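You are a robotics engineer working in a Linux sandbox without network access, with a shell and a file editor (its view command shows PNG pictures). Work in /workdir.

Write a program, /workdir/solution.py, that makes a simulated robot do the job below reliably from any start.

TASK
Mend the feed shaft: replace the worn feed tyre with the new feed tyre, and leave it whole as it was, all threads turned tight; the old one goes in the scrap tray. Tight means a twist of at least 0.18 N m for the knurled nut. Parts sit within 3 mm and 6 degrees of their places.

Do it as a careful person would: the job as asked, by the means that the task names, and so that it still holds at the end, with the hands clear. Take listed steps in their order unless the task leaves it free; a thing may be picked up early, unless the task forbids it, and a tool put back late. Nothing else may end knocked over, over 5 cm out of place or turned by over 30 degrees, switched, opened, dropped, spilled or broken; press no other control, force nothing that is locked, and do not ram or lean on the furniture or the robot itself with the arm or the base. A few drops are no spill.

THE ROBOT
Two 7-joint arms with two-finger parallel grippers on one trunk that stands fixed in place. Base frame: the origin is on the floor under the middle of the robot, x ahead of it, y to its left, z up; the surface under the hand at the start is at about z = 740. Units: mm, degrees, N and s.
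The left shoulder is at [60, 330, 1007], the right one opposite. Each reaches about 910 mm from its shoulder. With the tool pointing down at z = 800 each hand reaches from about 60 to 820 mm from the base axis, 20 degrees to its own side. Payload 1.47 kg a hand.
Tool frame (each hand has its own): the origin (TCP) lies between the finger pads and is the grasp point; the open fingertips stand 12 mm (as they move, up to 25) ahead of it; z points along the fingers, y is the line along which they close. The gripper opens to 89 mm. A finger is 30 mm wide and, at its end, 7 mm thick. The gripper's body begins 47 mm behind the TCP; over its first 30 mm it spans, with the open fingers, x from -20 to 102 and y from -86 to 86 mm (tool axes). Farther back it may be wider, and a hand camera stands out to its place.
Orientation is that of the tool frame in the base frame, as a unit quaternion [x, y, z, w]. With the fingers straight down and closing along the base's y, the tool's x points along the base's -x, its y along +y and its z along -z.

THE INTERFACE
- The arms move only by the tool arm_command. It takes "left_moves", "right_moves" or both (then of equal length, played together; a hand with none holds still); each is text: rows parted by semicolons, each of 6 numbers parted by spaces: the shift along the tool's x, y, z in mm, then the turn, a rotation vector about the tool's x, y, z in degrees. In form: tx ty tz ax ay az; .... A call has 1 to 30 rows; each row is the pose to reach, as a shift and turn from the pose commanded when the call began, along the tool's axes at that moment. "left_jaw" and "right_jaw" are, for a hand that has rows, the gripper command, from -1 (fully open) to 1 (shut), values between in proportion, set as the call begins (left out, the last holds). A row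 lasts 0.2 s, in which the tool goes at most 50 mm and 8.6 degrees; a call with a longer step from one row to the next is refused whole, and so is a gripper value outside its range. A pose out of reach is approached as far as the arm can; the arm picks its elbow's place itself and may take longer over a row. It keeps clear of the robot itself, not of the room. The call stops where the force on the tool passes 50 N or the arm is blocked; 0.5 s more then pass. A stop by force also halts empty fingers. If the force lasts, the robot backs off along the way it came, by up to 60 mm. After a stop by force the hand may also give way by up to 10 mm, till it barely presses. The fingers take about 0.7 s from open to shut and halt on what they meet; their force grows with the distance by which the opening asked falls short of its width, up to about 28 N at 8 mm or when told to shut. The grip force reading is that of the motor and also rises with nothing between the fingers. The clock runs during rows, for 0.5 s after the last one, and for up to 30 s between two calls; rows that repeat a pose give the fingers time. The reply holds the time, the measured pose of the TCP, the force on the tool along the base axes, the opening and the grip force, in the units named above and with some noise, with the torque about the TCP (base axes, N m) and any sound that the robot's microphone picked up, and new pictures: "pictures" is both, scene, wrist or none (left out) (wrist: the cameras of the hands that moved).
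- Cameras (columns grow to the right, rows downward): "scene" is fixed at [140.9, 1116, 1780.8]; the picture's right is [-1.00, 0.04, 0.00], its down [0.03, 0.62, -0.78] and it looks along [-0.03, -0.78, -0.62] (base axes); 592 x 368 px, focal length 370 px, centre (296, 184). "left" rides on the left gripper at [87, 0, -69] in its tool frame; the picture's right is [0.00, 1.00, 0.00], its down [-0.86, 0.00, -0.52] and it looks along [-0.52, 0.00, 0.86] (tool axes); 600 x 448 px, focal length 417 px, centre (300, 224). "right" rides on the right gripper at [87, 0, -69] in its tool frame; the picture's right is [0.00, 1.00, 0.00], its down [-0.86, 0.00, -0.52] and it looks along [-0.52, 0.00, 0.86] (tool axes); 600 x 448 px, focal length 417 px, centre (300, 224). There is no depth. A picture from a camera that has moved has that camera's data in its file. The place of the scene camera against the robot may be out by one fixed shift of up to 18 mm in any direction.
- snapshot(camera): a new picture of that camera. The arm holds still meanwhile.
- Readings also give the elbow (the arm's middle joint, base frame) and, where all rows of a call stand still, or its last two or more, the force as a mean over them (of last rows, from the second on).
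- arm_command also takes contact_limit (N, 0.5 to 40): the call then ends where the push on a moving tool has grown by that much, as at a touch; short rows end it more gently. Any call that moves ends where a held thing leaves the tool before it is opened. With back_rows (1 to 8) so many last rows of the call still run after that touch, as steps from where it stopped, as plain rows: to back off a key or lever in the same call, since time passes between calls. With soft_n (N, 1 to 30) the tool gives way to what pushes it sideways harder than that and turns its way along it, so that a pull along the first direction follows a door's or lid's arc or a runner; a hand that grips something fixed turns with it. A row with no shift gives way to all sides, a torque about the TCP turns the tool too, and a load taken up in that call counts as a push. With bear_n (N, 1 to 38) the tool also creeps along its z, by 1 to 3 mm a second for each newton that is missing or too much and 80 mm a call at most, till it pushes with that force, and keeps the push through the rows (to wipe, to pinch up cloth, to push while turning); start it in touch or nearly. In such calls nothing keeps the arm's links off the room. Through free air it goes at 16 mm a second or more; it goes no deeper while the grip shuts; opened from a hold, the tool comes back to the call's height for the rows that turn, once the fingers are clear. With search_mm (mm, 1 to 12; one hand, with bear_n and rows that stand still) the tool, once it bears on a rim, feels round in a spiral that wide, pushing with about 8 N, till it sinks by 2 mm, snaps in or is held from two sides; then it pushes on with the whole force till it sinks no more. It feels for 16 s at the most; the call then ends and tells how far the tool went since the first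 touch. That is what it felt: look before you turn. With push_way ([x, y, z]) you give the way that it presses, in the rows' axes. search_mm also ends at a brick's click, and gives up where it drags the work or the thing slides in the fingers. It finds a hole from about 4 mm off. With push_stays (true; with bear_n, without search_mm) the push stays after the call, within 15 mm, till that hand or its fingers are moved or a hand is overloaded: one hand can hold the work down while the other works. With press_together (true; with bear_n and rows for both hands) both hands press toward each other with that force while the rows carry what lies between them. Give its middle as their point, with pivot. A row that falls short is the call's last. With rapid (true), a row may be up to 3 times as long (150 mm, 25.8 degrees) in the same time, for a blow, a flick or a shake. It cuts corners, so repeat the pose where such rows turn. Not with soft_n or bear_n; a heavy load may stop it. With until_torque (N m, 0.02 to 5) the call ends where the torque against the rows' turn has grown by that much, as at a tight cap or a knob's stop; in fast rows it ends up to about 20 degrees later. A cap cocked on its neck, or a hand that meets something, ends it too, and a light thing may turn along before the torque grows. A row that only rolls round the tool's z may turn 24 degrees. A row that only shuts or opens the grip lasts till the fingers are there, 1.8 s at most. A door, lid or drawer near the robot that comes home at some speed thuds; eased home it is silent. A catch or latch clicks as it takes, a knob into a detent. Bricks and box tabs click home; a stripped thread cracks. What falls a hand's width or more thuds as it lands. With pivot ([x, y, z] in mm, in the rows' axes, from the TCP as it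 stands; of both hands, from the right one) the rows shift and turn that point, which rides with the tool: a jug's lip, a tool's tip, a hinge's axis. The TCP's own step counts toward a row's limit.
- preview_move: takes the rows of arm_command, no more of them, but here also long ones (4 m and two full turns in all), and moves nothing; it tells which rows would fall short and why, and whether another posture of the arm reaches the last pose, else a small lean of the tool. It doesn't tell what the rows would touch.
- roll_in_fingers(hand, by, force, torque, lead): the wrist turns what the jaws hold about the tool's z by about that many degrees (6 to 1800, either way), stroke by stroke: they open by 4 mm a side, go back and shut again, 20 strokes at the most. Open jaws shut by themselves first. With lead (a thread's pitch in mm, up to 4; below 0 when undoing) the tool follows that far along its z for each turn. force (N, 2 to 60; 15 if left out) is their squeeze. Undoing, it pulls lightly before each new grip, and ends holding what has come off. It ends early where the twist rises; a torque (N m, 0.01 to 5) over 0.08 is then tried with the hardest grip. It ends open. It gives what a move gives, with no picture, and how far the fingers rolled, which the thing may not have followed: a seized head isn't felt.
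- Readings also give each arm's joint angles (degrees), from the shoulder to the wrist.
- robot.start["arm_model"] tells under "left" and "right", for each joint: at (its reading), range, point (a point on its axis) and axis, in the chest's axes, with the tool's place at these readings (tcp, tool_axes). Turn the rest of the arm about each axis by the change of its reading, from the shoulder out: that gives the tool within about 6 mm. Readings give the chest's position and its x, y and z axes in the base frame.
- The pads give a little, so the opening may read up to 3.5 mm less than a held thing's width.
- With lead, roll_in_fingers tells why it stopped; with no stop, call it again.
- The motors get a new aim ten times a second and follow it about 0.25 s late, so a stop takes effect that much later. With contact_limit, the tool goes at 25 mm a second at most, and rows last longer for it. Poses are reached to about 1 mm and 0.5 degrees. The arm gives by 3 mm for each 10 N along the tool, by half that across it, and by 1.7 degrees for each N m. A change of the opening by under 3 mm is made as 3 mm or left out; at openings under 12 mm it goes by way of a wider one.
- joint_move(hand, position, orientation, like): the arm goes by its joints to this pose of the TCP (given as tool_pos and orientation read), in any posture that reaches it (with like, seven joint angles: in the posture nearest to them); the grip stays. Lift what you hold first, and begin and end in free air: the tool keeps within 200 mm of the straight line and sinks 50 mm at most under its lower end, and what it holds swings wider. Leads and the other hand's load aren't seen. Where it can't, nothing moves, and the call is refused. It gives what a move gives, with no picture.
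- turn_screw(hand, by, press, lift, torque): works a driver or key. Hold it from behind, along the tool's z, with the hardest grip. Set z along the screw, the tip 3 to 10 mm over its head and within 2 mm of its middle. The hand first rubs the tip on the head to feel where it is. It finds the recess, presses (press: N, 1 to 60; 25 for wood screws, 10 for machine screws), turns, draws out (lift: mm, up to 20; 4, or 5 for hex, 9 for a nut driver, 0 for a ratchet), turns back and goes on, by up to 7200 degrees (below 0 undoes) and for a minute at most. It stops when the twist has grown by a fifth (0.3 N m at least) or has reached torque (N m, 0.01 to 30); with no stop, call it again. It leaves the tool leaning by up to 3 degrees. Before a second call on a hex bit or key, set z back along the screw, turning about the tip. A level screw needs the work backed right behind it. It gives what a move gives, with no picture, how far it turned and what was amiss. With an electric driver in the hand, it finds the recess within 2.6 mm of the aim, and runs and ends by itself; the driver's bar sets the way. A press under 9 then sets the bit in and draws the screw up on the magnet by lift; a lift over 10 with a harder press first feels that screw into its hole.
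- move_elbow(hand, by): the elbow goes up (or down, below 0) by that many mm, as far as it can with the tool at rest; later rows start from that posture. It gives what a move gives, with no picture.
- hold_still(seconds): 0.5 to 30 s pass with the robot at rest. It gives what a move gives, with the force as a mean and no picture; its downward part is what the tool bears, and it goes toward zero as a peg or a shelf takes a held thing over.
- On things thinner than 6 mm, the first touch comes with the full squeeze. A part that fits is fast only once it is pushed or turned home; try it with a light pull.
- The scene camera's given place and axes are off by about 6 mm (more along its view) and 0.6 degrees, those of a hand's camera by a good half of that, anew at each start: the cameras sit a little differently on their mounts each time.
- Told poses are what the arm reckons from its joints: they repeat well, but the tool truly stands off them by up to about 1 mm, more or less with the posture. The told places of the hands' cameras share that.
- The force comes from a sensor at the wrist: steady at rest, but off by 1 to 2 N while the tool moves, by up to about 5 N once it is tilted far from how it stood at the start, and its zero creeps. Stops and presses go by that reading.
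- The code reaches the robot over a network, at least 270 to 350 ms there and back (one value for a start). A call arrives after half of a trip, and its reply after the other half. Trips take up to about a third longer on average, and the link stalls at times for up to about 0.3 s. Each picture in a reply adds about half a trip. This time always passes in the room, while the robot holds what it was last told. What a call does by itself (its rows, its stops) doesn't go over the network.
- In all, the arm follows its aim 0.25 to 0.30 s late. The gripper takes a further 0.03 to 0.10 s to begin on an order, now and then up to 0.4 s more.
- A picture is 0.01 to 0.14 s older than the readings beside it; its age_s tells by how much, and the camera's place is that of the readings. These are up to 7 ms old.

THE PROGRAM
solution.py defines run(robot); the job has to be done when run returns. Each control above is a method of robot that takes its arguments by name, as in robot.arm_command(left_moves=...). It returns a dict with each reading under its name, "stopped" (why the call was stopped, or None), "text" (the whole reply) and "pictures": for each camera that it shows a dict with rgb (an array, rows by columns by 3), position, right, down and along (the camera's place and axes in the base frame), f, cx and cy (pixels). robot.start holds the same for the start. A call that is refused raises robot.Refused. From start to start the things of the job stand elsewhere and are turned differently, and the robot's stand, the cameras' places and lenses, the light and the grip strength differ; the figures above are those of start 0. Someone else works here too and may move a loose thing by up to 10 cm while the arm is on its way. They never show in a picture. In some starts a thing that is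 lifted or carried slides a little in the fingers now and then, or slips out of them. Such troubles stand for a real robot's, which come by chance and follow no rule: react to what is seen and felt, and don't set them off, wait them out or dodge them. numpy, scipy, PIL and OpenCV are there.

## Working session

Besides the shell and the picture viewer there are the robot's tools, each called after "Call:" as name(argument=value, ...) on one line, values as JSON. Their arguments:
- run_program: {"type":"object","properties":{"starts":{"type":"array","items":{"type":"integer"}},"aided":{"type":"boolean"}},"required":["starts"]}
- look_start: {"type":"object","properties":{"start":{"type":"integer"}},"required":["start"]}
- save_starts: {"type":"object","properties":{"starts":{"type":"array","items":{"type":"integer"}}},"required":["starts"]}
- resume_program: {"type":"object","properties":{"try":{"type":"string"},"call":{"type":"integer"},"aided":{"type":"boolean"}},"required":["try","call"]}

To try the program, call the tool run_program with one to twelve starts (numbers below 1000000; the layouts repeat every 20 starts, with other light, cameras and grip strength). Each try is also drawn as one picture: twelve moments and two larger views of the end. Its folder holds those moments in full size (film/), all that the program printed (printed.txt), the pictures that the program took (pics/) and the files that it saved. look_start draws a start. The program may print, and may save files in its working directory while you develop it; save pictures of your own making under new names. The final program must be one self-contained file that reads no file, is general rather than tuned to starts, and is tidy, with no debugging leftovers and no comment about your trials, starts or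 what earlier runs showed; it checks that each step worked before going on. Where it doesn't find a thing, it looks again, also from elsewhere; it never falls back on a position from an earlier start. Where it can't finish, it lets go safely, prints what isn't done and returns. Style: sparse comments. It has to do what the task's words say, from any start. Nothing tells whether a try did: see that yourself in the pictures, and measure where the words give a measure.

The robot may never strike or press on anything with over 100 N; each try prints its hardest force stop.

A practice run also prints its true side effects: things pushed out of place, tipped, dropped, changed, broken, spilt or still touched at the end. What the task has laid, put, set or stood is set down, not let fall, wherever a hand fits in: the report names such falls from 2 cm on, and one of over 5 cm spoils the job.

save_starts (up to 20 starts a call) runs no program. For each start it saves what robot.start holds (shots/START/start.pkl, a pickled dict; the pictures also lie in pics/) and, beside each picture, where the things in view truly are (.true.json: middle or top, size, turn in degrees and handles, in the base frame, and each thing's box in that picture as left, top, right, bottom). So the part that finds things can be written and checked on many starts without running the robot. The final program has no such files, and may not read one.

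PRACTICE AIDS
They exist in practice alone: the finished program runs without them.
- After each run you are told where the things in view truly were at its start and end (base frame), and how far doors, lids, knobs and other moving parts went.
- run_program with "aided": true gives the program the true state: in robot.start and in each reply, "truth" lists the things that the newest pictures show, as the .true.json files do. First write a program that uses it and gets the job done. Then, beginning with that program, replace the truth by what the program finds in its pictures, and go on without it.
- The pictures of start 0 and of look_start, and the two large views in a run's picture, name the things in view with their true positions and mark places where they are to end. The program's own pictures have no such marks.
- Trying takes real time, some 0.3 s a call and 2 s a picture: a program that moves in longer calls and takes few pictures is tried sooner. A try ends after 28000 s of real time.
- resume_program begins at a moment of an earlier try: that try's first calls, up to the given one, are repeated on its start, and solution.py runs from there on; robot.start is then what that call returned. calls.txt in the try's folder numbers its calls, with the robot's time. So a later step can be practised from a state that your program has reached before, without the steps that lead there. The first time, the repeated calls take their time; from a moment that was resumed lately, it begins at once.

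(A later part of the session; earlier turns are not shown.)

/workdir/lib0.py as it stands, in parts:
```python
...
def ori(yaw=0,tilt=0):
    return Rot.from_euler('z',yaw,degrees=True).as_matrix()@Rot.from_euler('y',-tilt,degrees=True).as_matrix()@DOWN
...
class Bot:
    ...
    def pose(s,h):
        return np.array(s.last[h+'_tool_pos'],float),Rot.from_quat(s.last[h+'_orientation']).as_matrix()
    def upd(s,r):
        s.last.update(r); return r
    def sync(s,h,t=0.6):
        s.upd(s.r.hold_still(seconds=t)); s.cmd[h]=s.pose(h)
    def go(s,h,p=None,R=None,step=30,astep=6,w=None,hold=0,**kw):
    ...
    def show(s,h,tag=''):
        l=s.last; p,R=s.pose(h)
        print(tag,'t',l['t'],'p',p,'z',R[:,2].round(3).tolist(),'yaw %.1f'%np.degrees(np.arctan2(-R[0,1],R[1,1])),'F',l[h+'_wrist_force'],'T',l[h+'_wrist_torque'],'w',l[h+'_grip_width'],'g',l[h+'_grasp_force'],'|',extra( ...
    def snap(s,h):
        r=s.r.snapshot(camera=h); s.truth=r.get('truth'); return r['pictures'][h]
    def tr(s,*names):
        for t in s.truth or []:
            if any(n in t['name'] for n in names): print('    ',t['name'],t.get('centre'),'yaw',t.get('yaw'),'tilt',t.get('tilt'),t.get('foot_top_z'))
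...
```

Call:
run_program(starts=[0], aided=true)

```text
start 0: the program ran to its end; ended at 610 s after 217 calls; force stops 1, the hardest at 57 N; side effects: fs holder was pushed out of place; picture: runs/006_start0/film.png
truly, at the start (base frame, mm): drive gear middle [605.0, 40.0, 774.0], turned -90.0 degrees; new feed tyre middle [567.0, 367.0, 752.0], turned 36.0 degrees; long spacer middle [605.0, 40.0, 831.0], turned -90.0 degrees; guide disc middle [605.0, 40.0, 850.0], turned -90.0 degrees; brass bush middle [605.0, 40.0, 864.0], turned -90.0 degrees; knurled nut middle [605.0, 40.0, 879.0], turned -90.0 degrees; worn feed tyre middle [605.0, 40.0, 806.0], turned -90.0 degrees; scrap tray inside top [677.0, -124.0, 743.0], turned -96.0 degrees; shaft holder middle [605.0, 40.0, 813.0], turned -90.0 degrees; scrap tray middle [677.0, -124.0, 754.0], turned -96.0 degrees
truly, at the end (base frame, mm): drive gear middle [533.0, -156.0, 774.0], turned -39.0 degrees; short spacer middle [533.0, -156.0, 787.0], turned -39.0 degrees; new feed tyre middle [507.0, 65.0, 752.0], turned 123.0 degrees; long spacer middle [487.0, 23.0, 753.0], turned -80.0 degrees; guide disc middle [522.0, -123.0, 778.0], turned 176.0 degrees; brass bush middle [688.0, 260.0, 750.0], turned 106.0 degrees; knurled nut middle [639.0, -66.0, 747.0], turned 6.0 degrees; worn feed tyre middle [691.0, -154.0, 756.0], turned -57.0 degrees; scrap tray inside top [690.0, -154.0, 743.0], turned -77.0 degrees; shaft holder middle [533.0, -156.0, 813.0], turned -23.0 degrees; scrap tray middle [690.0, -154.0, 754.0], turned -77.0 degrees; leaflet middle [884.0, 102.0, 873.0], turned -94.0 degrees
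555.4 p [ 545.  -101.3  798.2] z [0.004, -0.018, -1.0] yaw 0.6 F [-0.4, 3.2, 1.7] T [-0.32, 0.0, -0.08] w 0.0 g 18.0 | stops so far: 1, the hardest at 57 N
brass bush lowered t 557.3 p [ 544.4 -101.5  796.9] z [0.004, -0.02, -1.0] yaw 0.5 F [0.5, 2.8, -0.4] T [-0.18, 0.01, -0.01] w 0.0 g 18.1 | stops so far: 1, the hardest at 57 N | stopped in row 3 (right hand): the force on the tool changed by as much as was asked; ..'s line, as far along as the tool got
brass bush done t 563.8 p [605.5  37.3 942. ] z [-0.008, 0.006, -1.0] yaw 0.3 F [-0.1, -0.1, -0.3] T [0.03, 0.0, -0.02] w 38.8 g 0.1 | stops so far: 1, the hardest at 57 N
     brass bush [688.0, 260.0, 750.0] yaw 106.0 tilt 90 [736.0, 764.0]
knurled nut look t 569.0 p [ 454.5 -184.1  815.2] z [-0.002, 0.006, -1.0] yaw -0.0 F [0.0, 0.1, 0.0] T [-0.02, 0.01, 0.0] w 50.8 g 0.1 | stops so far: 1, the hardest at 57 N
     knurled nut [454.0, -183.0, 747.0] yaw -13.0 tilt 0 [740.0, 755.0]
knurled nut around t 571.4 p [ 454.8 -183.8  765.8] z [-0.002, 0.006, -1.0] yaw -0.0 F [0.1, 0.0, -0.1] T [0.01, 0.03, -0.01] w 50.8 g 0.0 | stops so far: 1, the hardest at 57 N
     knurled nut [454.0, -183.0, 747.0] yaw -13.0 tilt 0 [740.0, 755.0]
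knurled nut grip t 574.2 p [ 452.6 -180.8  766.6] z [-0.004, 0.012, -1.0] yaw 0.6 F [-4.4, 4.3, 3.2] T [0.08, 0.01, 0.1] w 28.4 g 27.9 | stops so far: 1, the hardest at 57 N
     knurled nut [451.0, -181.0, 748.0] yaw -13.0 tilt 1 [740.0, 755.0]
knurled nut over shaft t 581.1 p [606.   37.9 918.8] z [-0.0, 0.008, -1.0] yaw 0.1 F [-0.1, 0.0, -0.7] T [0.0, 0.0, -0.01] w 28.4 g 27.6 | stops so far: 1, the hardest at 57 N
     knurled nut [605.0, 38.0, 900.0] yaw -13.0 tilt 1 [892.0, 908.0]
knurled nut lowered t 583.7 p [605.7  38.  895.1] z [-0.0, 0.008, -1.0] yaw 0.1 F [-0.1, 0.1, -0.4] T [0.0, -0.01, -0.01] w 28.4 g 28.0 | stops so far: 1, the hardest at 57 N
     knurled nut [604.0, 38.0, 876.0] yaw -13.0 tilt 1 [868.0, 884.0]
roll t 606.5 p [605.6  37.9 891.1] z [-0.003, 0.007, -1.0] yaw -129.9 F [0.0, 0.1, 0.0] T [-0.01, 0.01, -0.01] w 0.0 g 22.4 | heard: thud | stops so far: 1, the hardest at 57 N | fingers rolled: 310.0 | strokes: 2 | stopped: the grip shut on nothing
[30.5, 41.9, 5.2, 69.5, -3.3, 68.6, -14.4]
knurled nut end t 609.1 p [604.9  38.2 950.7] z [-0.003, 0.007, -1.0] yaw -129.9 F [0.2, 0.4, -0.5] T [-0.06, 0.04, -0.02] w 0.0 g 22.5 | stops so far: 1, the hardest at 57 N
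     knurled nut [639.0, -66.0, 747.0] yaw 6.0 tilt 180 [740.0, 755.0]
real 1123.3422815799713
```

```bash
cd /workdir; d=$(ls -d runs/* | tail -1); ls $d; cat > short.py <<'E'
import sys,re
for l in open(sys.argv[1]):
    l=l.rstrip().replace("stopped in row","row").replace("(right hand): the force on the tool changed by as much as was asked; ..'s line, as far along as the tool got","TOUCH")
    l=re.sub(r' z \[.*?\]','',l); l=re.sub(r' T \[.*?\]','',l)
    print(l if not l.startswith('    ') else '  >'+l[l.find('['):],end='\n')
E
python3 short.py $d/printed.txt | awk '{if ($0 ~ /^  >/) printf "%s", $0; else printf "\n%s", $0}' | grep -v -e 'around' -e 'look' -e 'over table' | cut -c1-230
```

```text
calls.txt
film
film.png
log.pkl
pics
printed.txt
solution.py

new feed tyre grip t 11.4 p [566.7 367.1 769.2] yaw 0.1 F [0.1, 0.0, -0.1] w 38.8 g 27.6 |  >[567.0, 366.0, 752.0] yaw 36.0 tilt 0 [740.0, 764.0]
new feed tyre down t 20.9 p [494.5 130.5 768.9] yaw 0.1 F [-0.1, 0.3, 0.1] w 38.8 g 27.8 | row 9 (left hand): the force on the tool changed by as much as was asked; ..'s line, as far along as the tool got  >[495.0, 130.0, 752.0] y
new feed tyre left t 25.0 p [494.9 129.7 812.2] yaw -0.5 F [0.2, 0.1, -0.2] w 56.8 g 0.1 |  >[495.0, 130.0, 752.0] yaw 36.0 tilt 0 [740.0, 764.0]
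roll t 134.3 p [604.8  40.2 902.3] yaw 9.8 F [0.0, -0.1, -0.2] w 41.2 g 0.1 | fingers rolled: -970.0 | strokes: 6
[16.6, 44.6, 28.6, 67.8, -20.7, 72.2, -145.5]
roll t 209.0 p [604.9  40.1 906.3] yaw 20.0 F [-0.1, 0.0, -0.3] w 41.6 g 0.0 | fingers rolled: -910.0 | strokes: 6
[13.7, 46.7, 34.7, 65.7, -25.0, 75.1, -153.9]
roll t 263.4 p [606.4  40.7 907.8] yaw -86.4 F [0.0, 0.0, -0.2] w 41.6 g 0.0 | fingers rolled: -408.0 | strokes: 5 | stopped: it turns too hard, or the strokes slip, at about 0.51 N m
[24.2, 43.9, 16.8, 64.7, -12.3, 73.8, -53.6]
roll t 329.5 p [606.8  38.1 910.8] yaw 22.4 F [-0.1, 0.2, -0.2] w 42.4 g 0.1 | fingers rolled: -650.0 | strokes: 7
[13.9, 47.4, 35.0, 63.8, -25.6, 76.9, -156.4]
knurled nut off t 330.9 p [606.8  38.1 910.8] yaw 22.4 F [0.0, 0.1, -0.2] w 42.4 g 0.0 |  >[607.0, 38.0, 887.0] yaw 108.0 tilt 0 [879.0, 894.0]
knurled nut lifted t 335.2 p [604.7  39.7 931.4] yaw 0.1 F [0.0, 0.1, -0.3] w 42.4 g 0.1 |  >[607.0, 38.0, 887.0] yaw 108.0 tilt 0 [879.0, 894.0]
knurled nut down t 344.2 p [ 494.  -184.7  763.8] yaw -0.3 F [-0.1, -0.2, 0.2] w 42.4 g 0.1 | row 12 TOUCH  >[607.0, 38.0, 887.0] yaw 108.0 tilt 0 [879.0, 894.0]
knurled nut left t 348.2 p [ 494.4 -185.   811.6] yaw 0.2 F [-0.1, 0.0, -0.5] w 46.3 g 0.0 |  >[607.0, 38.0, 887.0] yaw 108.0 tilt 0 [879.0, 894.0]
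brass bush grip t 359.1 p [604.8  37.9 883.5] yaw -0.0 F [-2.3, -5.2, 1.3] w 26.5 g 27.9 |  >[607.0, 38.0, 864.0] yaw -80.0 tilt 0 [856.0, 871.0]
brass bush lifted t 363.1 p [604.6  40.5 927. ] yaw 0.2 F [-0.1, 0.0, -0.8] w 26.5 g 27.6 |  >[607.0, 38.0, 864.0] yaw -80.0 tilt 0 [857.0, 872.0]
brass bush down t 371.5 p [ 495.  -110.3  765.2] yaw 0.2 F [0.3, -0.2, 0.0] w 26.5 g 28.2 | row 11 TOUCH
brass bush left t 375.8 p [ 495.  -109.6  812.5] yaw 0.2 F [0.0, 0.0, -0.3] w 38.8 g 0.1 |
guide disc grip t 385.8 p [606.1  39.  870.1] yaw 0.0 F [-0.4, -3.1, 0.6] w 33.6 g 27.5 |  >[607.0, 39.0, 850.0] yaw -79.0 tilt 0 [844.0, 857.0]
guide disc lifted t 389.4 p [605.5  40.5 925.3] yaw 0.2 F [0.0, -0.1, -1.1] w 33.6 g 28.2 |  >[607.0, 40.0, 906.0] yaw -79.0 tilt 0 [899.0, 912.0]
guide disc down t 397.4 p [495.4 -34.3 766.4] yaw 0.1 F [0.4, 0.1, -0.2] w 33.6 g 27.7 | row 10 TOUCH  >[496.0, -35.0, 747.0] yaw -79.0 tilt 0 [740.0, 753.0]
guide disc left t 401.5 p [493.9 -35.4 810.9] yaw -0.2 F [-0.1, 0.0, -0.2] w 52.4 g 0.0 |  >[496.0, -35.0, 746.0] yaw -79.0 tilt 0 [740.0, 753.0]
long spacer grip t 411.5 p [605.1  38.8 849.4] yaw -0.2 F [0.5, -2.3, 0.2] w 16.4 g 28.0 |  >[607.0, 39.0, 831.0] yaw -75.0 tilt 0 [818.0, 844.0]
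long spacer lifted t 415.9 p [604.9  38.7 931.3] yaw -0.2 F [0.1, 0.1, -0.2] w 16.4 g 27.7 |  >[606.0, 39.0, 913.0] yaw -75.0 tilt 0 [900.0, 926.0]
long spacer down t 423.8 p [495.2  39.8 771.4] yaw -0.2 F [0.1, -0.1, 0.5] w 16.4 g 27.6 | row 11 TOUCH  >[497.0, 40.0, 753.0] yaw -75.0 tilt 0 [740.0, 766.0]
long spacer left t 428.1 p [494.   39.3 816.1] yaw 0.2 F [-0.1, -0.2, -0.3] w 34.4 g 0.0 |  >[497.0, 40.0, 753.0] yaw -75.0 tilt 0 [740.0, 766.0]
worn feed tyre grip t 438.5 p [598.3  38.9 825.1] yaw -0.2 F [1.9, -2.5, 0.4] w 37.9 g 27.7 |  >[607.0, 39.0, 806.0] yaw -76.0 tilt 0 [794.0, 818.0]
worn feed tyre lifted t 443.7 p [597.5  40.6 931.1] yaw -0.0 F [0.1, -0.2, -0.5] w 37.9 g 28.3 |  >[606.0, 40.0, 912.0] yaw -76.0 tilt 0 [900.0, 924.0]
worn feed tyre down t 451.6 p [ 669.9 -123.9  775.1] yaw -0.0 F [0.4, -0.3, 0.2] w 37.9 g 27.8 | row 9 TOUCH  >[678.0, -124.0, 756.0] yaw -76.0 tilt 0 [744.0, 768.0]
worn feed tyre left t 455.7 p [ 670.1 -123.8  819.2] yaw -0.0 F [0.3, -0.3, -0.2] w 56.8 g 0.0 |  >[678.0, -124.0, 756.0] yaw -76.0 tilt 0 [744.0, 768.0]
new feed tyre grip t 473.2 p [487.9 129.5 772.2] yaw 0.0 F [0.4, -0.2, 0.1] w 38.8 g 27.6 |  >[495.0, 129.0, 752.0] yaw 36.0 tilt 0 [740.0, 764.0]
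new feed tyre over shaft t 479.4 p [598.4  39.6 922.6] yaw -0.1 F [0.3, -0.4, -0.1] w 38.8 g 27.5 |  >[605.0, 39.0, 903.0] yaw 36.0 tilt 0 [891.0, 915.0]
new feed tyre lowered t 481.3 p [598.6  39.5 918.5] yaw -0.1 F [0.2, -0.4, 0.5] w 38.8 g 27.6 | row 3 TOUCH  >[605.0, 39.0, 899.0] yaw 36.0 tilt 0 [887.0, 911.0]
new feed tyre lowered t 483.2 p [598.5  39.5 918.5] yaw -0.1 F [0.3, -0.5, 0.4] w 38.8 g 28.3 | row 3 TOUCH  >[605.0, 39.0, 899.0] yaw 36.0 tilt 0 [886.0, 911.0]
new feed tyre lowered t 485.1 p [598.5  39.6 918.4] yaw -0.1 F [0.2, -0.5, 0.3] w 38.8 g 27.6 | row 3 TOUCH  >[605.0, 39.0, 899.0] yaw 36.0 tilt 0 [886.0, 911.0]
new feed tyre done t 488.7 p [598.3  40.2 946.4] yaw 0.0 F [0.3, -0.3, 0.1] w 56.8 g 0.2 |  >[502.0, 55.0, 752.0] yaw 129.0 tilt 0 [740.0, 764.0]
long spacer grip t 498.3 p [492.1  39.9 790.3] yaw 0.5 F [0.4, 3.0, 26.4] w 8.4 g 27.9 |  >[488.0, 38.0, 755.0] yaw -68.0 tilt 33 [738.0, 772.0]
long spacer over shaft t 504.1 p [604.9  39.7 922.6] yaw -0.1 F [0.2, 0.0, 0.1] w 0.0 g 23.2 |
long spacer lowered t 506.5 p [605.   39.9 911.1] yaw -0.1 F [-0.3, -0.3, 0.8] w 0.0 g 22.6 | row 6 TOUCH
long spacer lowered t 508.4 p [605.1  40.2 911.1] yaw -0.1 F [0.1, -0.1, 0.4] w 0.0 g 22.4 | row 3 TOUCH
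long spacer lowered t 510.3 p [605.1  40.2 911.1] yaw -0.1 F [-0.1, 0.0, 0.5] w 0.0 g 22.8 | row 3 TOUCH
long spacer done t 514.4 p [604.6  40.  945.8] yaw -0.1 F [0.0, 0.2, 0.0] w 34.9 g 0.0 |
guide disc grip t 524.2 p [495.6 -35.6 766. ] yaw -0.1 F [0.2, 0.0, 0.0] w 33.6 g 27.6 |  >[496.0, -36.0, 747.0] yaw -78.0 tilt 0 [740.0, 753.0]
guide disc over shaft t 530.4 p [604.9  39.6 917. ] yaw -0.1 F [0.0, -0.2, -0.7] w 33.6 g 28.0 |  >[605.0, 40.0, 897.0] yaw -78.0 tilt 0 [891.0, 904.0]
guide disc lowered t 532.3 p [605.   40.1 912.5] yaw -0.1 F [-0.1, -0.1, 0.3] w 33.2 g 27.8 | row 3 TOUCH  >[605.0, 40.0, 893.0] yaw -78.0 tilt 0 [887.0, 900.0]
guide disc lowered t 534.2 p [605.   40.2 912.5] yaw -0.1 F [-0.1, -0.1, 0.3] w 33.2 g 27.5 | row 3 TOUCH  >[605.0, 40.0, 893.0] yaw -78.0 tilt 0 [887.0, 900.0]
guide disc lowered t 536.2 p [605.   40.1 912.5] yaw -0.1 F [-0.1, 0.1, 0.3] w 33.2 g 27.8 | row 3 TOUCH  >[605.0, 40.0, 893.0] yaw -78.0 tilt 0 [887.0, 900.0]
guide disc done t 539.9 p [605.   39.8 940.7] yaw 0.3 F [-0.1, 0.0, -0.2] w 52.4 g 0.2 | heard: thud  >[605.0, 41.0, 888.0] yaw -87.0 tilt 31 [871.0, 905.0]
brass bush grip t 549.3 p [617.   97.4 784.6] yaw 0.8 F [0.0, 0.2, 0.0] w 0.0 g 18.1 | stops so far: 1, the hardest at 57 N
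brass bush over shaft t 555.4 p [ 545.  -101.3  798.2] yaw 0.6 F [-0.4, 3.2, 1.7] w 0.0 g 18.0 | stops so far: 1, the hardest at 57 N
brass bush lowered t 557.3 p [ 544.4 -101.5  796.9] yaw 0.5 F [0.5, 2.8, -0.4] w 0.0 g 18.1 | stops so far: 1, the hardest at 57 N | row 3 TOUCH
brass bush done t 563.8 p [605.5  37.3 942. ] yaw 0.3 F [-0.1, -0.1, -0.3] w 38.8 g 0.1 | stops so far: 1, the hardest at 57 N  >[688.0, 260.0, 750.0] yaw 106.0 tilt 90 [736.0, 764.0]
knurled nut grip t 574.2 p [ 452.6 -180.8  766.6] yaw 0.6 F [-4.4, 4.3, 3.2] w 28.4 g 27.9 | stops so far: 1, the hardest at 57 N  >[451.0, -181.0, 748.0] yaw -13.0 tilt 1 [740.0, 755.0]
knurled nut over shaft t 581.1 p [606.   37.9 918.8] yaw 0.1 F [-0.1, 0.0, -0.7] w 28.4 g 27.6 | stops so far: 1, the hardest at 57 N  >[605.0, 38.0, 900.0] yaw -13.0 tilt 1 [892.0, 908.0]
knurled nut lowered t 583.7 p [605.7  38.  895.1] yaw 0.1 F [-0.1, 0.1, -0.4] w 28.4 g 28.0 | stops so far: 1, the hardest at 57 N  >[604.0, 38.0, 876.0] yaw -13.0 tilt 1 [868.0, 884.0]
roll t 606.5 p [605.6  37.9 891.1] yaw -129.9 F [0.0, 0.1, 0.0] w 0.0 g 22.4 | heard: thud | stops so far: 1, the hardest at 57 N | fingers rolled: 310.0 | strokes: 2 | stopped: the grip shut on nothing
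[30.5, 41.9, 5.2, 69.5, -3.3, 68.6, -14.4]
knurled nut end t 609.1 p [604.9  38.2 950.7] yaw -129.9 F [0.2, 0.4, -0.5] w 0.0 g 22.5 | stops so far: 1, the hardest at 57 N  >[639.0, -66.0, 747.0] yaw 6.0 tilt 180 [740.0, 755.0]
real 1123.3422815799713
```

```bash
cd /workdir; grep -n roll runs/006_start0/calls.txt; cat > solution.py <<'E'
import sys,time; sys.path.insert(0,'/workdir')
from lib0 import *
def run(robot):
    b=Bot(robot); h='right'
    S=np.array([605,40,0.]); t0=time.time()
    def sh(tag):
        nonlocal t0
        b.show(h,'%s real %.1f'%(tag,time.time()-t0)); t0=time.time()
    def roll(deg,dz=0,step=24,hold=0,**kw):
        n=int(np.ceil(abs(deg)/step)); rows=[[0,0,dz*(i+1)/n,0,0,deg*(i+1)/n] for i in range(n)]; rows+=[rows[-1]]*hold
        r=b.upd(robot.arm_command(right_moves=';'.join(' '.join('%.3f'%v for v in r) for r in rows),**kw))
        p,R=b.cmd[h]; b.cmd[h]=(p+R@[0,0,dz],R@Rot.from_euler('z',deg,degrees=True).as_matrix())
        if r['stopped']: b.cmd[h]=b.pose(h)
    b.sync(h); sh('start'); b.snap(h); b.tr('nut','holder'); sh('snap')
    b.go(h,S+[0,0,905],ori(10),hold=1); sh('aligned')
    roll(330); sh('back')
    b.go(h,w=0,hold=2); sh('grip')
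    for i in range(3):
        roll(-100,-100/360*1.25,hold=2); sh('roll')
    b.snap(h); b.tr('nut','holder')
    b.go(h,w=38); sh('open')
    roll(300); sh('back')
    b.go(h,w=0,hold=2); sh('grip')
    for i in range(7):
        roll(-30,-30/360*1.25,hold=2,until_torque=0.2); sh('roll')
        p=b.cmd[h][0].copy()
        b.go(h,p+[0,0,1.5],hold=2); sh('pull'); b.snap(h); b.tr('nut','holder')
        b.go(h,p,hold=2); sh('relax')
E
```

```text
34:34 134.3 s roll_in_fingers
35:35 209.0 s roll_in_fingers
36:36 263.4 s roll_in_fingers
37:37 329.5 s roll_in_fingers
214:214 606.5 s roll_in_fingers
```

Call:
resume_program(try="006_start0", call=35, aided=true)

```text
start 0: the program ran to its end; ended at 269 s after 40 calls; force stops 0; side effects: fs nut is still touched; picture: runs/007_start0/film.png
truly, at the start (base frame, mm): drive gear middle [605.0, 40.0, 774.0], turned -90.0 degrees; new feed tyre middle [567.0, 367.0, 752.0], turned 36.0 degrees; long spacer middle [605.0, 40.0, 831.0], turned -90.0 degrees; guide disc middle [605.0, 40.0, 850.0], turned -90.0 degrees; brass bush middle [605.0, 40.0, 864.0], turned -90.0 degrees; knurled nut middle [605.0, 40.0, 879.0], turned -90.0 degrees; worn feed tyre middle [605.0, 40.0, 806.0], turned -90.0 degrees; scrap tray inside top [677.0, -124.0, 743.0], turned -96.0 degrees; shaft holder middle [605.0, 40.0, 813.0], turned -90.0 degrees; scrap tray middle [677.0, -124.0, 754.0], turned -96.0 degrees
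truly, at the end (base frame, mm): drive gear middle [605.0, 40.0, 774.0], turned -90.0 degrees; new feed tyre middle [495.0, 130.0, 752.0], turned 36.0 degrees; long spacer middle [605.0, 40.0, 831.0], turned -90.0 degrees; guide disc middle [605.0, 40.0, 850.0], turned -90.0 degrees; brass bush middle [605.0, 40.0, 864.0], turned -90.0 degrees; knurled nut middle [605.0, 40.0, 887.0], turned 135.0 degrees; worn feed tyre middle [605.0, 40.0, 806.0], turned -90.0 degrees; scrap tray inside top [677.0, -124.0, 743.0], turned -96.0 degrees; shaft holder middle [605.0, 40.0, 813.0], turned -90.0 degrees; scrap tray middle [677.0, -124.0, 754.0], turned -96.0 degrees; leaflet middle [884.0, 102.0, 873.0], turned -94.0 degrees
 | 
     knurled nut [605.0, 40.0, 889.0] yaw 15.0 tilt 0 [881.0, 896.0]
     shaft holder [605.0, 40.0, 813.0] yaw -90.0 tilt 0 [740.0, 887.0]
relax real 11.4 t 247.9 p [604.8  40.2 906. ] z [-0.002, 0.001, -1.0] yaw 129.8 F [0.0, -0.2, -0.3] T [0.02, 0.01, 0.0] w 28.0 g 28.3 | 
roll real 9.1 t 249.6 p [604.9  40.4 906. ] z [-0.002, -0.002, -1.0] yaw 159.9 F [-0.7, -0.2, -0.1] T [0.01, 0.0, 0.0] w 28.0 g 27.8 | 
pull real 10.2 t 251.1 p [604.7  40.6 907.9] z [-0.002, -0.002, -1.0] yaw 159.7 F [-0.4, -0.1, -0.6] T [0.0, -0.01, -0.01] w 28.0 g 27.9 | 
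     knurled nut [605.0, 40.0, 889.0] yaw 45.0 tilt 0 [881.0, 896.0]
     shaft holder [605.0, 40.0, 813.0] yaw -90.0 tilt 0 [740.0, 887.0]
relax real 13.3 t 253.1 p [604.9  40.4 906.6] z [-0.002, -0.002, -1.0] yaw 159.7 F [-0.3, -0.1, -0.7] T [0.0, 0.01, -0.01] w 28.0 g 27.9 | 
roll real 9.0 t 254.8 p [605.1  40.1 906.1] z [0.0, -0.004, -1.0] yaw -169.9 F [-0.4, 0.0, -0.4] T [0.03, 0.02, 0.0] w 28.0 g 27.6 | 
pull real 7.4 t 256.3 p [604.8  40.3 908. ] z [-0.002, -0.004, -1.0] yaw -170.0 F [-0.3, 0.1, -0.9] T [-0.01, -0.03, 0.0] w 28.0 g 27.7 | 
     knurled nut [605.0, 40.0, 889.0] yaw 75.0 tilt 0 [881.0, 896.0]
     shaft holder [605.0, 40.0, 813.0] yaw -90.0 tilt 0 [740.0, 887.0]
relax real 11.8 t 258.3 p [605.   40.  906.5] z [-0.002, -0.004, -1.0] yaw -170.0 F [-0.1, -0.1, -0.9] T [0.02, 0.0, -0.01] w 28.0 g 28.1 | 
roll real 9.6 t 259.9 p [605.1  40.1 906.4] z [0.003, -0.003, -1.0] yaw -139.8 F [-0.1, 0.1, -0.7] T [-0.01, 0.02, -0.01] w 28.0 g 27.3 | 
pull real 8.7 t 261.4 p [604.8  39.9 907.9] z [0.003, -0.003, -1.0] yaw -139.9 F [-0.2, -0.1, -0.8] T [0.02, 0.0, -0.01] w 28.0 g 27.9 | 
     knurled nut [605.0, 40.0, 889.0] yaw 105.0 tilt 0 [881.0, 896.0]
     shaft holder [605.0, 40.0, 813.0] yaw -90.0 tilt 0 [740.0, 887.0]
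relax real 12.8 t 263.4 p [604.9  39.9 906.3] z [0.003, -0.003, -1.0] yaw -139.9 F [0.0, -0.1, -0.6] T [0.02, 0.01, 0.0] w 28.0 g 28.1 | 
roll real 9.4 t 265.1 p [604.9  40.  906.4] z [0.004, -0.002, -1.0] yaw -109.8 F [0.1, -0.1, -0.9] T [0.02, 0.03, 0.0] w 28.0 g 28.1 | 
pull real 8.6 t 266.6 p [604.9  40.1 907.9] z [0.004, -0.002, -1.0] yaw -109.8 F [0.1, -0.1, -0.9] T [0.02, 0.02, -0.01] w 28.0 g 28.6 | 
     knurled nut [605.0, 40.0, 889.0] yaw 135.0 tilt 0 [881.0, 896.0]
     shaft holder [605.0, 40.0, 813.0] yaw -90.0 tilt 0 [740.0, 887.0]
relax real 12.3 t 268.6 p [604.7  40.2 906.6] z [0.004, -0.002, -1.0] yaw -109.8 F [0.0, -0.1, -0.7] T [0.02, 0.01, 0.0] w 28.0 g 27.4 |
```

```bash
cd /workdir; d=$(ls -d runs/* | tail -1); cut -c1-260 $d/printed.txt | sed 's/(right hand): the//'
```

```text
start real 0.8 t 210.4 p [604.7  40.1 906.3] z [-0.01, 0.0, -1.0] yaw 20.0 F [0.0, 0.0, -0.3] T [0.01, 0.01, 0.0] w 41.6 g 0.0 | 
     knurled nut [605.0, 40.0, 886.0] yaw -15.0 tilt 0 [878.0, 893.0]
     shaft holder [605.0, 40.0, 813.0] yaw -90.0 tilt 0 [740.0, 887.0]
snap real 0.8 t 210.4 p [604.7  40.1 906.3] z [-0.01, 0.0, -1.0] yaw 20.0 F [0.0, 0.0, -0.3] T [0.01, 0.01, 0.0] w 41.6 g 0.0 | 
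aligned real 1.0 t 212.4 p [604.9  40.  905.4] z [0.002, 0.0, -1.0] yaw 10.1 F [0.1, -0.1, -0.3] T [0.01, 0.01, 0.0] w 41.6 g 0.0 | 
back real 2.4 t 216.3 p [605.5  39.9 904.6] z [0.004, 0.001, -1.0] yaw 39.9 F [0.0, 0.0, -0.3] T [-0.02, 0.0, -0.01] w 41.6 g 0.0 | 
grip real 5.9 t 218.4 p [604.9  40.4 905.1] z [0.004, 0.001, -1.0] yaw 40.0 F [-1.5, 1.3, 0.1] T [0.03, 0.02, -0.02] w 28.4 g 28.7 | 
roll real 11.1 t 220.7 p [604.5  40.4 905.2] z [0.0, -0.0, -1.0] yaw 140.5 F [-3.1, 0.0, 0.6] T [0.05, 0.01, -0.03] w 28.4 g 27.8 | 
roll real 11.8 t 223.0 p [604.6  39.9 905.6] z [-0.001, 0.002, -1.0] yaw -119.5 F [-3.4, -0.2, 0.2] T [0.02, -0.01, -0.03] w 28.4 g 27.8 | 
roll real 10.7 t 225.2 p [605.3  39.6 906.2] z [0.002, -0.0, -1.0] yaw -19.9 F [0.1, -0.2, 0.1] T [0.0, 0.01, -0.01] w 28.4 g 27.9 | 
     knurled nut [605.0, 40.0, 887.0] yaw -75.0 tilt 0 [879.0, 894.0]
     shaft holder [605.0, 40.0, 813.0] yaw -90.0 tilt 0 [740.0, 887.0]
open real 5.0 t 227.1 p [605.1  39.8 906.1] z [0.002, -0.0, -1.0] yaw -19.9 F [-0.2, 0.0, -0.1] T [0.0, -0.02, -0.01] w 38.4 g 0.1 | 
back real 2.2 t 230.6 p [604.9  40.1 906. ] z [0.002, 0.001, -1.0] yaw 39.9 F [-0.2, 0.0, -0.5] T [0.01, -0.01, 0.0] w 38.4 g 0.0 | 
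grip real 6.9 t 232.5 p [605.1  40.  906.1] z [0.002, 0.001, -1.0] yaw 40.0 F [0.2, -0.1, -0.1] T [0.02, 0.02, -0.01] w 28.0 g 27.8 | 
roll real 9.9 t 234.2 p [605.1  40.  906.1] z [0.002, 0.001, -1.0] yaw 70.0 F [-0.1, -0.1, 0.0] T [0.02, -0.01, 0.0] w 28.0 g 28.1 | 
pull real 9.3 t 235.7 p [605.   40.  907.4] z [0.002, 0.001, -1.0] yaw 70.0 F [-0.2, -0.2, -0.5] T [0.04, -0.01, -0.01] w 28.0 g 28.1 | 
     knurled nut [605.0, 40.0, 888.0] yaw -45.0 tilt 0 [881.0, 896.0]
     shaft holder [605.0, 40.0, 813.0] yaw -90.0 tilt 0 [740.0, 887.0]
relax real 11.8 t 237.6 p [605.   40.1 905.9] z [0.002, 0.001, -1.0] yaw 70.0 F [-0.1, -0.1, -0.3] T [0.03, 0.0, 0.0] w 28.0 g 27.6 | 
roll real 9.2 t 239.3 p [604.9  40.3 905.9] z [-0.002, 0.001, -1.0] yaw 100.1 F [-0.2, 0.0, -0.1] T [0.02, -0.01, -0.01] w 28.0 g 28.5 | 
pull real 7.5 t 240.8 p [604.9  40.4 907.8] z [-0.002, 0.001, -1.0] yaw 100.0 F [0.0, -0.2, -0.6] T [0.04, 0.01, 0.0] w 28.0 g 28.4 | 
     knurled nut [605.0, 40.0, 889.0] yaw -15.0 tilt 0 [881.0, 896.0]
     shaft holder [605.0, 40.0, 813.0] yaw -90.0 tilt 0 [740.0, 887.0]
relax real 11.4 t 242.8 p [604.8  40.3 905.9] z [-0.002, 0.001, -1.0] yaw 100.1 F [-0.2, -0.1, -0.2] T [0.01, 0.0, 0.0] w 28.0 g 28.1 | 
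roll real 9.4 t 244.4 p [604.8  40.3 905.9] z [-0.002, 0.001, -1.0] yaw 129.8 F [-0.1, 0.1, -0.3] T [0.0, 0.0, 0.0] w 28.0 g 28.0 | 
pull real 7.4 t 245.9 p [604.9  40.3 907.9] z [-0.002, 0.001, -1.0] yaw 129.8 F [-0.1, -0.2, -0.9] T [0.02, -0.02, 0.0] w 28.0 g 27.8 | 
     knurled nut [605.0, 40.0, 889.0] yaw 15.0 tilt 0 [881.0, 896.0]
     shaft holder [605.0, 40.0, 813.0] yaw -90.0 tilt 0 [740.0, 887.0]
relax real 11.4 t 247.9 p [604.8  40.2 906. ] z [-0.002, 0.001, -1.0] yaw 129.8 F [0.0, -0.2, -0.3] T [0.02, 0.01, 0.0] w 28.0 g 28.3 | 
roll real 9.1 t 249.6 p [604.9  40.4 906. ] z [-0.002, -0.002, -1.0] yaw 159.9 F [-0.7, -0.2, -0.1] T [0.01, 0.0, 0.0] w 28.0 g 27.8 | 
pull real 10.2 t 251.1 p [604.7  40.6 907.9] z [-0.002, -0.002, -1.0] yaw 159.7 F [-0.4, -0.1, -0.6] T [0.0, -0.01, -0.01] w 28.0 g 27.9 | 
     knurled nut [605.0, 40.0, 889.0] yaw 45.0 tilt 0 [881.0, 896.0]
     shaft holder [605.0, 40.0, 813.0] yaw -90.0 tilt 0 [740.0, 887.0]
relax real 13.3 t 253.1 p [604.9  40.4 906.6] z [-0.002, -0.002, -1.0] yaw 159.7 F [-0.3, -0.1, -0.7] T [0.0, 0.01, -0.01] w 28.0 g 27.9 | 
roll real 9.0 t 254.8 p [605.1  40.1 906.1] z [0.0, -0.004, -1.0] yaw -169.9 F [-0.4, 0.0, -0.4] T [0.03, 0.02, 0.0] w 28.0 g 27.6 | 
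pull real 7.4 t 256.3 p [604.8  40.3 908. ] z [-0.002, -0.004, -1.0] yaw -170.0 F [-0.3, 0.1, -0.9] T [-0.01, -0.03, 0.0] w 28.0 g 27.7 | 
     knurled nut [605.0, 40.0, 889.0] yaw 75.0 tilt 0 [881.0, 896.0]
     shaft holder [605.0, 40.0, 813.0] yaw -90.0 tilt 0 [740.0, 887.0]
relax real 11.8 t 258.3 p [605.   40.  906.5] z [-0.002, -0.004, -1.0] yaw -170.0 F [-0.1, -0.1, -0.9] T [0.02, 0.0, -0.01] w 28.0 g 28.1 | 
roll real 9.6 t 259.9 p [605.1  40.1 906.4] z [0.003, -0.003, -1.0] yaw -139.8 F [-0.1, 0.1, -0.7] T [-0.01, 0.02, -0.01] w 28.0 g 27.3 | 
pull real 8.7 t 261.4 p [604.8  39.9 907.9] z [0.003, -0.003, -1.0] yaw -139.9 F [-0.2, -0.1, -0.8] T [0.02, 0.0, -0.01] w 28.0 g 27.9 | 
     knurled nut [605.0, 40.0, 889.0] yaw 105.0 tilt 0 [881.0, 896.0]
     shaft holder [605.0, 40.0, 813.0] yaw -90.0 tilt 0 [740.0, 887.0]
relax real 12.8 t 263.4 p [604.9  39.9 906.3] z [0.003, -0.003, -1.0] yaw -139.9 F [0.0, -0.1, -0.6] T [0.02, 0.01, 0.0] w 28.0 g 28.1 | 
roll real 9.4 t 265.1 p [604.9  40.  906.4] z [0.004, -0.002, -1.0] yaw -109.8 F [0.1, -0.1, -0.9] T [0.02, 0.03, 0.0] w 28.0 g 28.1 | 
pull real 8.6 t 266.6 p [604.9  40.1 907.9] z [0.004, -0.002, -1.0] yaw -109.8 F [0.1, -0.1, -0.9] T [0.02, 0.02, -0.01] w 28.0 g 28.6 | 
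     knurled nut [605.0, 40.0, 889.0] yaw 135.0 tilt 0 [881.0, 896.0]
     shaft holder [605.0, 40.0, 813.0] yaw -90.0 tilt 0 [740.0, 887.0]
relax real 12.3 t 268.6 p [604.7  40.2 906.6] z [0.004, -0.002, -1.0] yaw -109.8 F [0.0, -0.1, -0.7] T [0.02, 0.01, 0.0] w 28.0 g 27.4 | 
```

```bash
cd /workdir; cat > logsheet.py <<'E'
import sys,pickle,cv2,numpy as np
log=pickle.load(open(sys.argv[1],'rb'))
if len(sys.argv)==2:
    print(' | '.join(f"{i}:{e['tag']}" for i,e in enumerate(log))); sys.exit()
cols,sc=int(sys.argv[2]),float(sys.argv[3]); crop=None; ims=[]
for a in sys.argv[4:]:
    if a.startswith('@'): crop=list(map(int,a[1:].split(','))) if a[1:] else None; continue
    e=log[int(a)]; im=e['pic']['rgb'][...,::-1].copy()
    if crop: im=im[crop[1]:crop[3],crop[0]:crop[2]]
    im=cv2.resize(im,None,fx=sc,fy=sc,interpolation=cv2.INTER_CUBIC if sc>1 else cv2.INTER_AREA)
    cv2.putText(im,a+' '+e['tag'],(4,14),0,0.45,(0,255,255),1); ims.append(im)
H=max(i.shape[0] for i in ims); W=max(i.shape[1] for i in ims)
rows=-(-len(ims)//cols); S=np.zeros((rows*H,cols*W,3),np.uint8)
for k,i in enumerate(ims): S[k//cols*H:k//cols*H+i.shape[0],k%cols*W:k%cols*W+i.shape[1]]=i
cv2.imwrite('v/a.png',S)
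E
python3 logsheet.py runs/006_start0/log.pkl
```

```text
0:new feed tyre look | 1:new feed tyre around | 2:new feed tyre grip | 3:new feed tyre over table | 4:new feed tyre down | 5:new feed tyre left | 6:calib | 7:calib | 8:calib | 9:calib | 10:calib | 11:calib | 12:knurled nut around | 13:knurled nut off | 14:knurled nut lifted | 15:knurled nut over table | 16:knurled nut down | 17:knurled nut left | 18:high | 19:brass bush around | 20:brass bush grip | 21:brass bush lifted | 22:brass bush over table | 23:brass bush down | 24:brass bush left | 25:high | 26:guide disc around | 27:guide disc grip | 28:guide disc lifted | 29:guide disc over table | 30:guide disc down | 31:guide disc left | 32:high | 33:long spacer around | 34:long spacer grip | 35:long spacer lifted | 36:long spacer over table | 37:long spacer down | 38:long spacer left | 39:high | 40:worn feed tyre around | 41:worn feed tyre grip | 42:worn feed tyre lifted | 43:worn feed tyre over table | 44:worn feed tyre down | 45:worn feed tyre left | 46:high | 47:bare | 48:bare | 49:new feed tyre look | 50:new feed tyre around | 51:new feed tyre grip | 52:new feed tyre over shaft | 53:new feed tyre lowered | 54:new feed tyre lowered | 55:new feed tyre lowered | 56:new feed tyre done | 57:long spacer look | 58:long spacer around | 59:long spacer grip | 60:long spacer over shaft | 61:long spacer lowered | 62:long spacer lowered | 63:long spacer lowered | 64:long spacer done | 65:guide disc look | 66:guide disc around | 67:guide disc grip | 68:guide disc over shaft | 69:guide disc lowered | 70:guide disc lowered | 71:guide disc lowered | 72:guide disc done | 73:brass bush look | 74:brass bush around | 75:brass bush grip | 76:brass bush over shaft | 77:brass bush lowered | 78:brass bush done | 79:knurled nut look | 80:knurled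 nut around | 81:knurled nut grip | 82:knurled nut over shaft | 83:knurled nut lowered | 84:knurled nut end
```

```bash
cd /workdir; python3 logsheet.py runs/006_start0/log.pkl 6 1 @150,100,450,448 0 2 21 27 28 34 35 36 40 42 47 48 49 51 52 57 67 68 73 79 80 81 39 32
```

```text
(no output)
```

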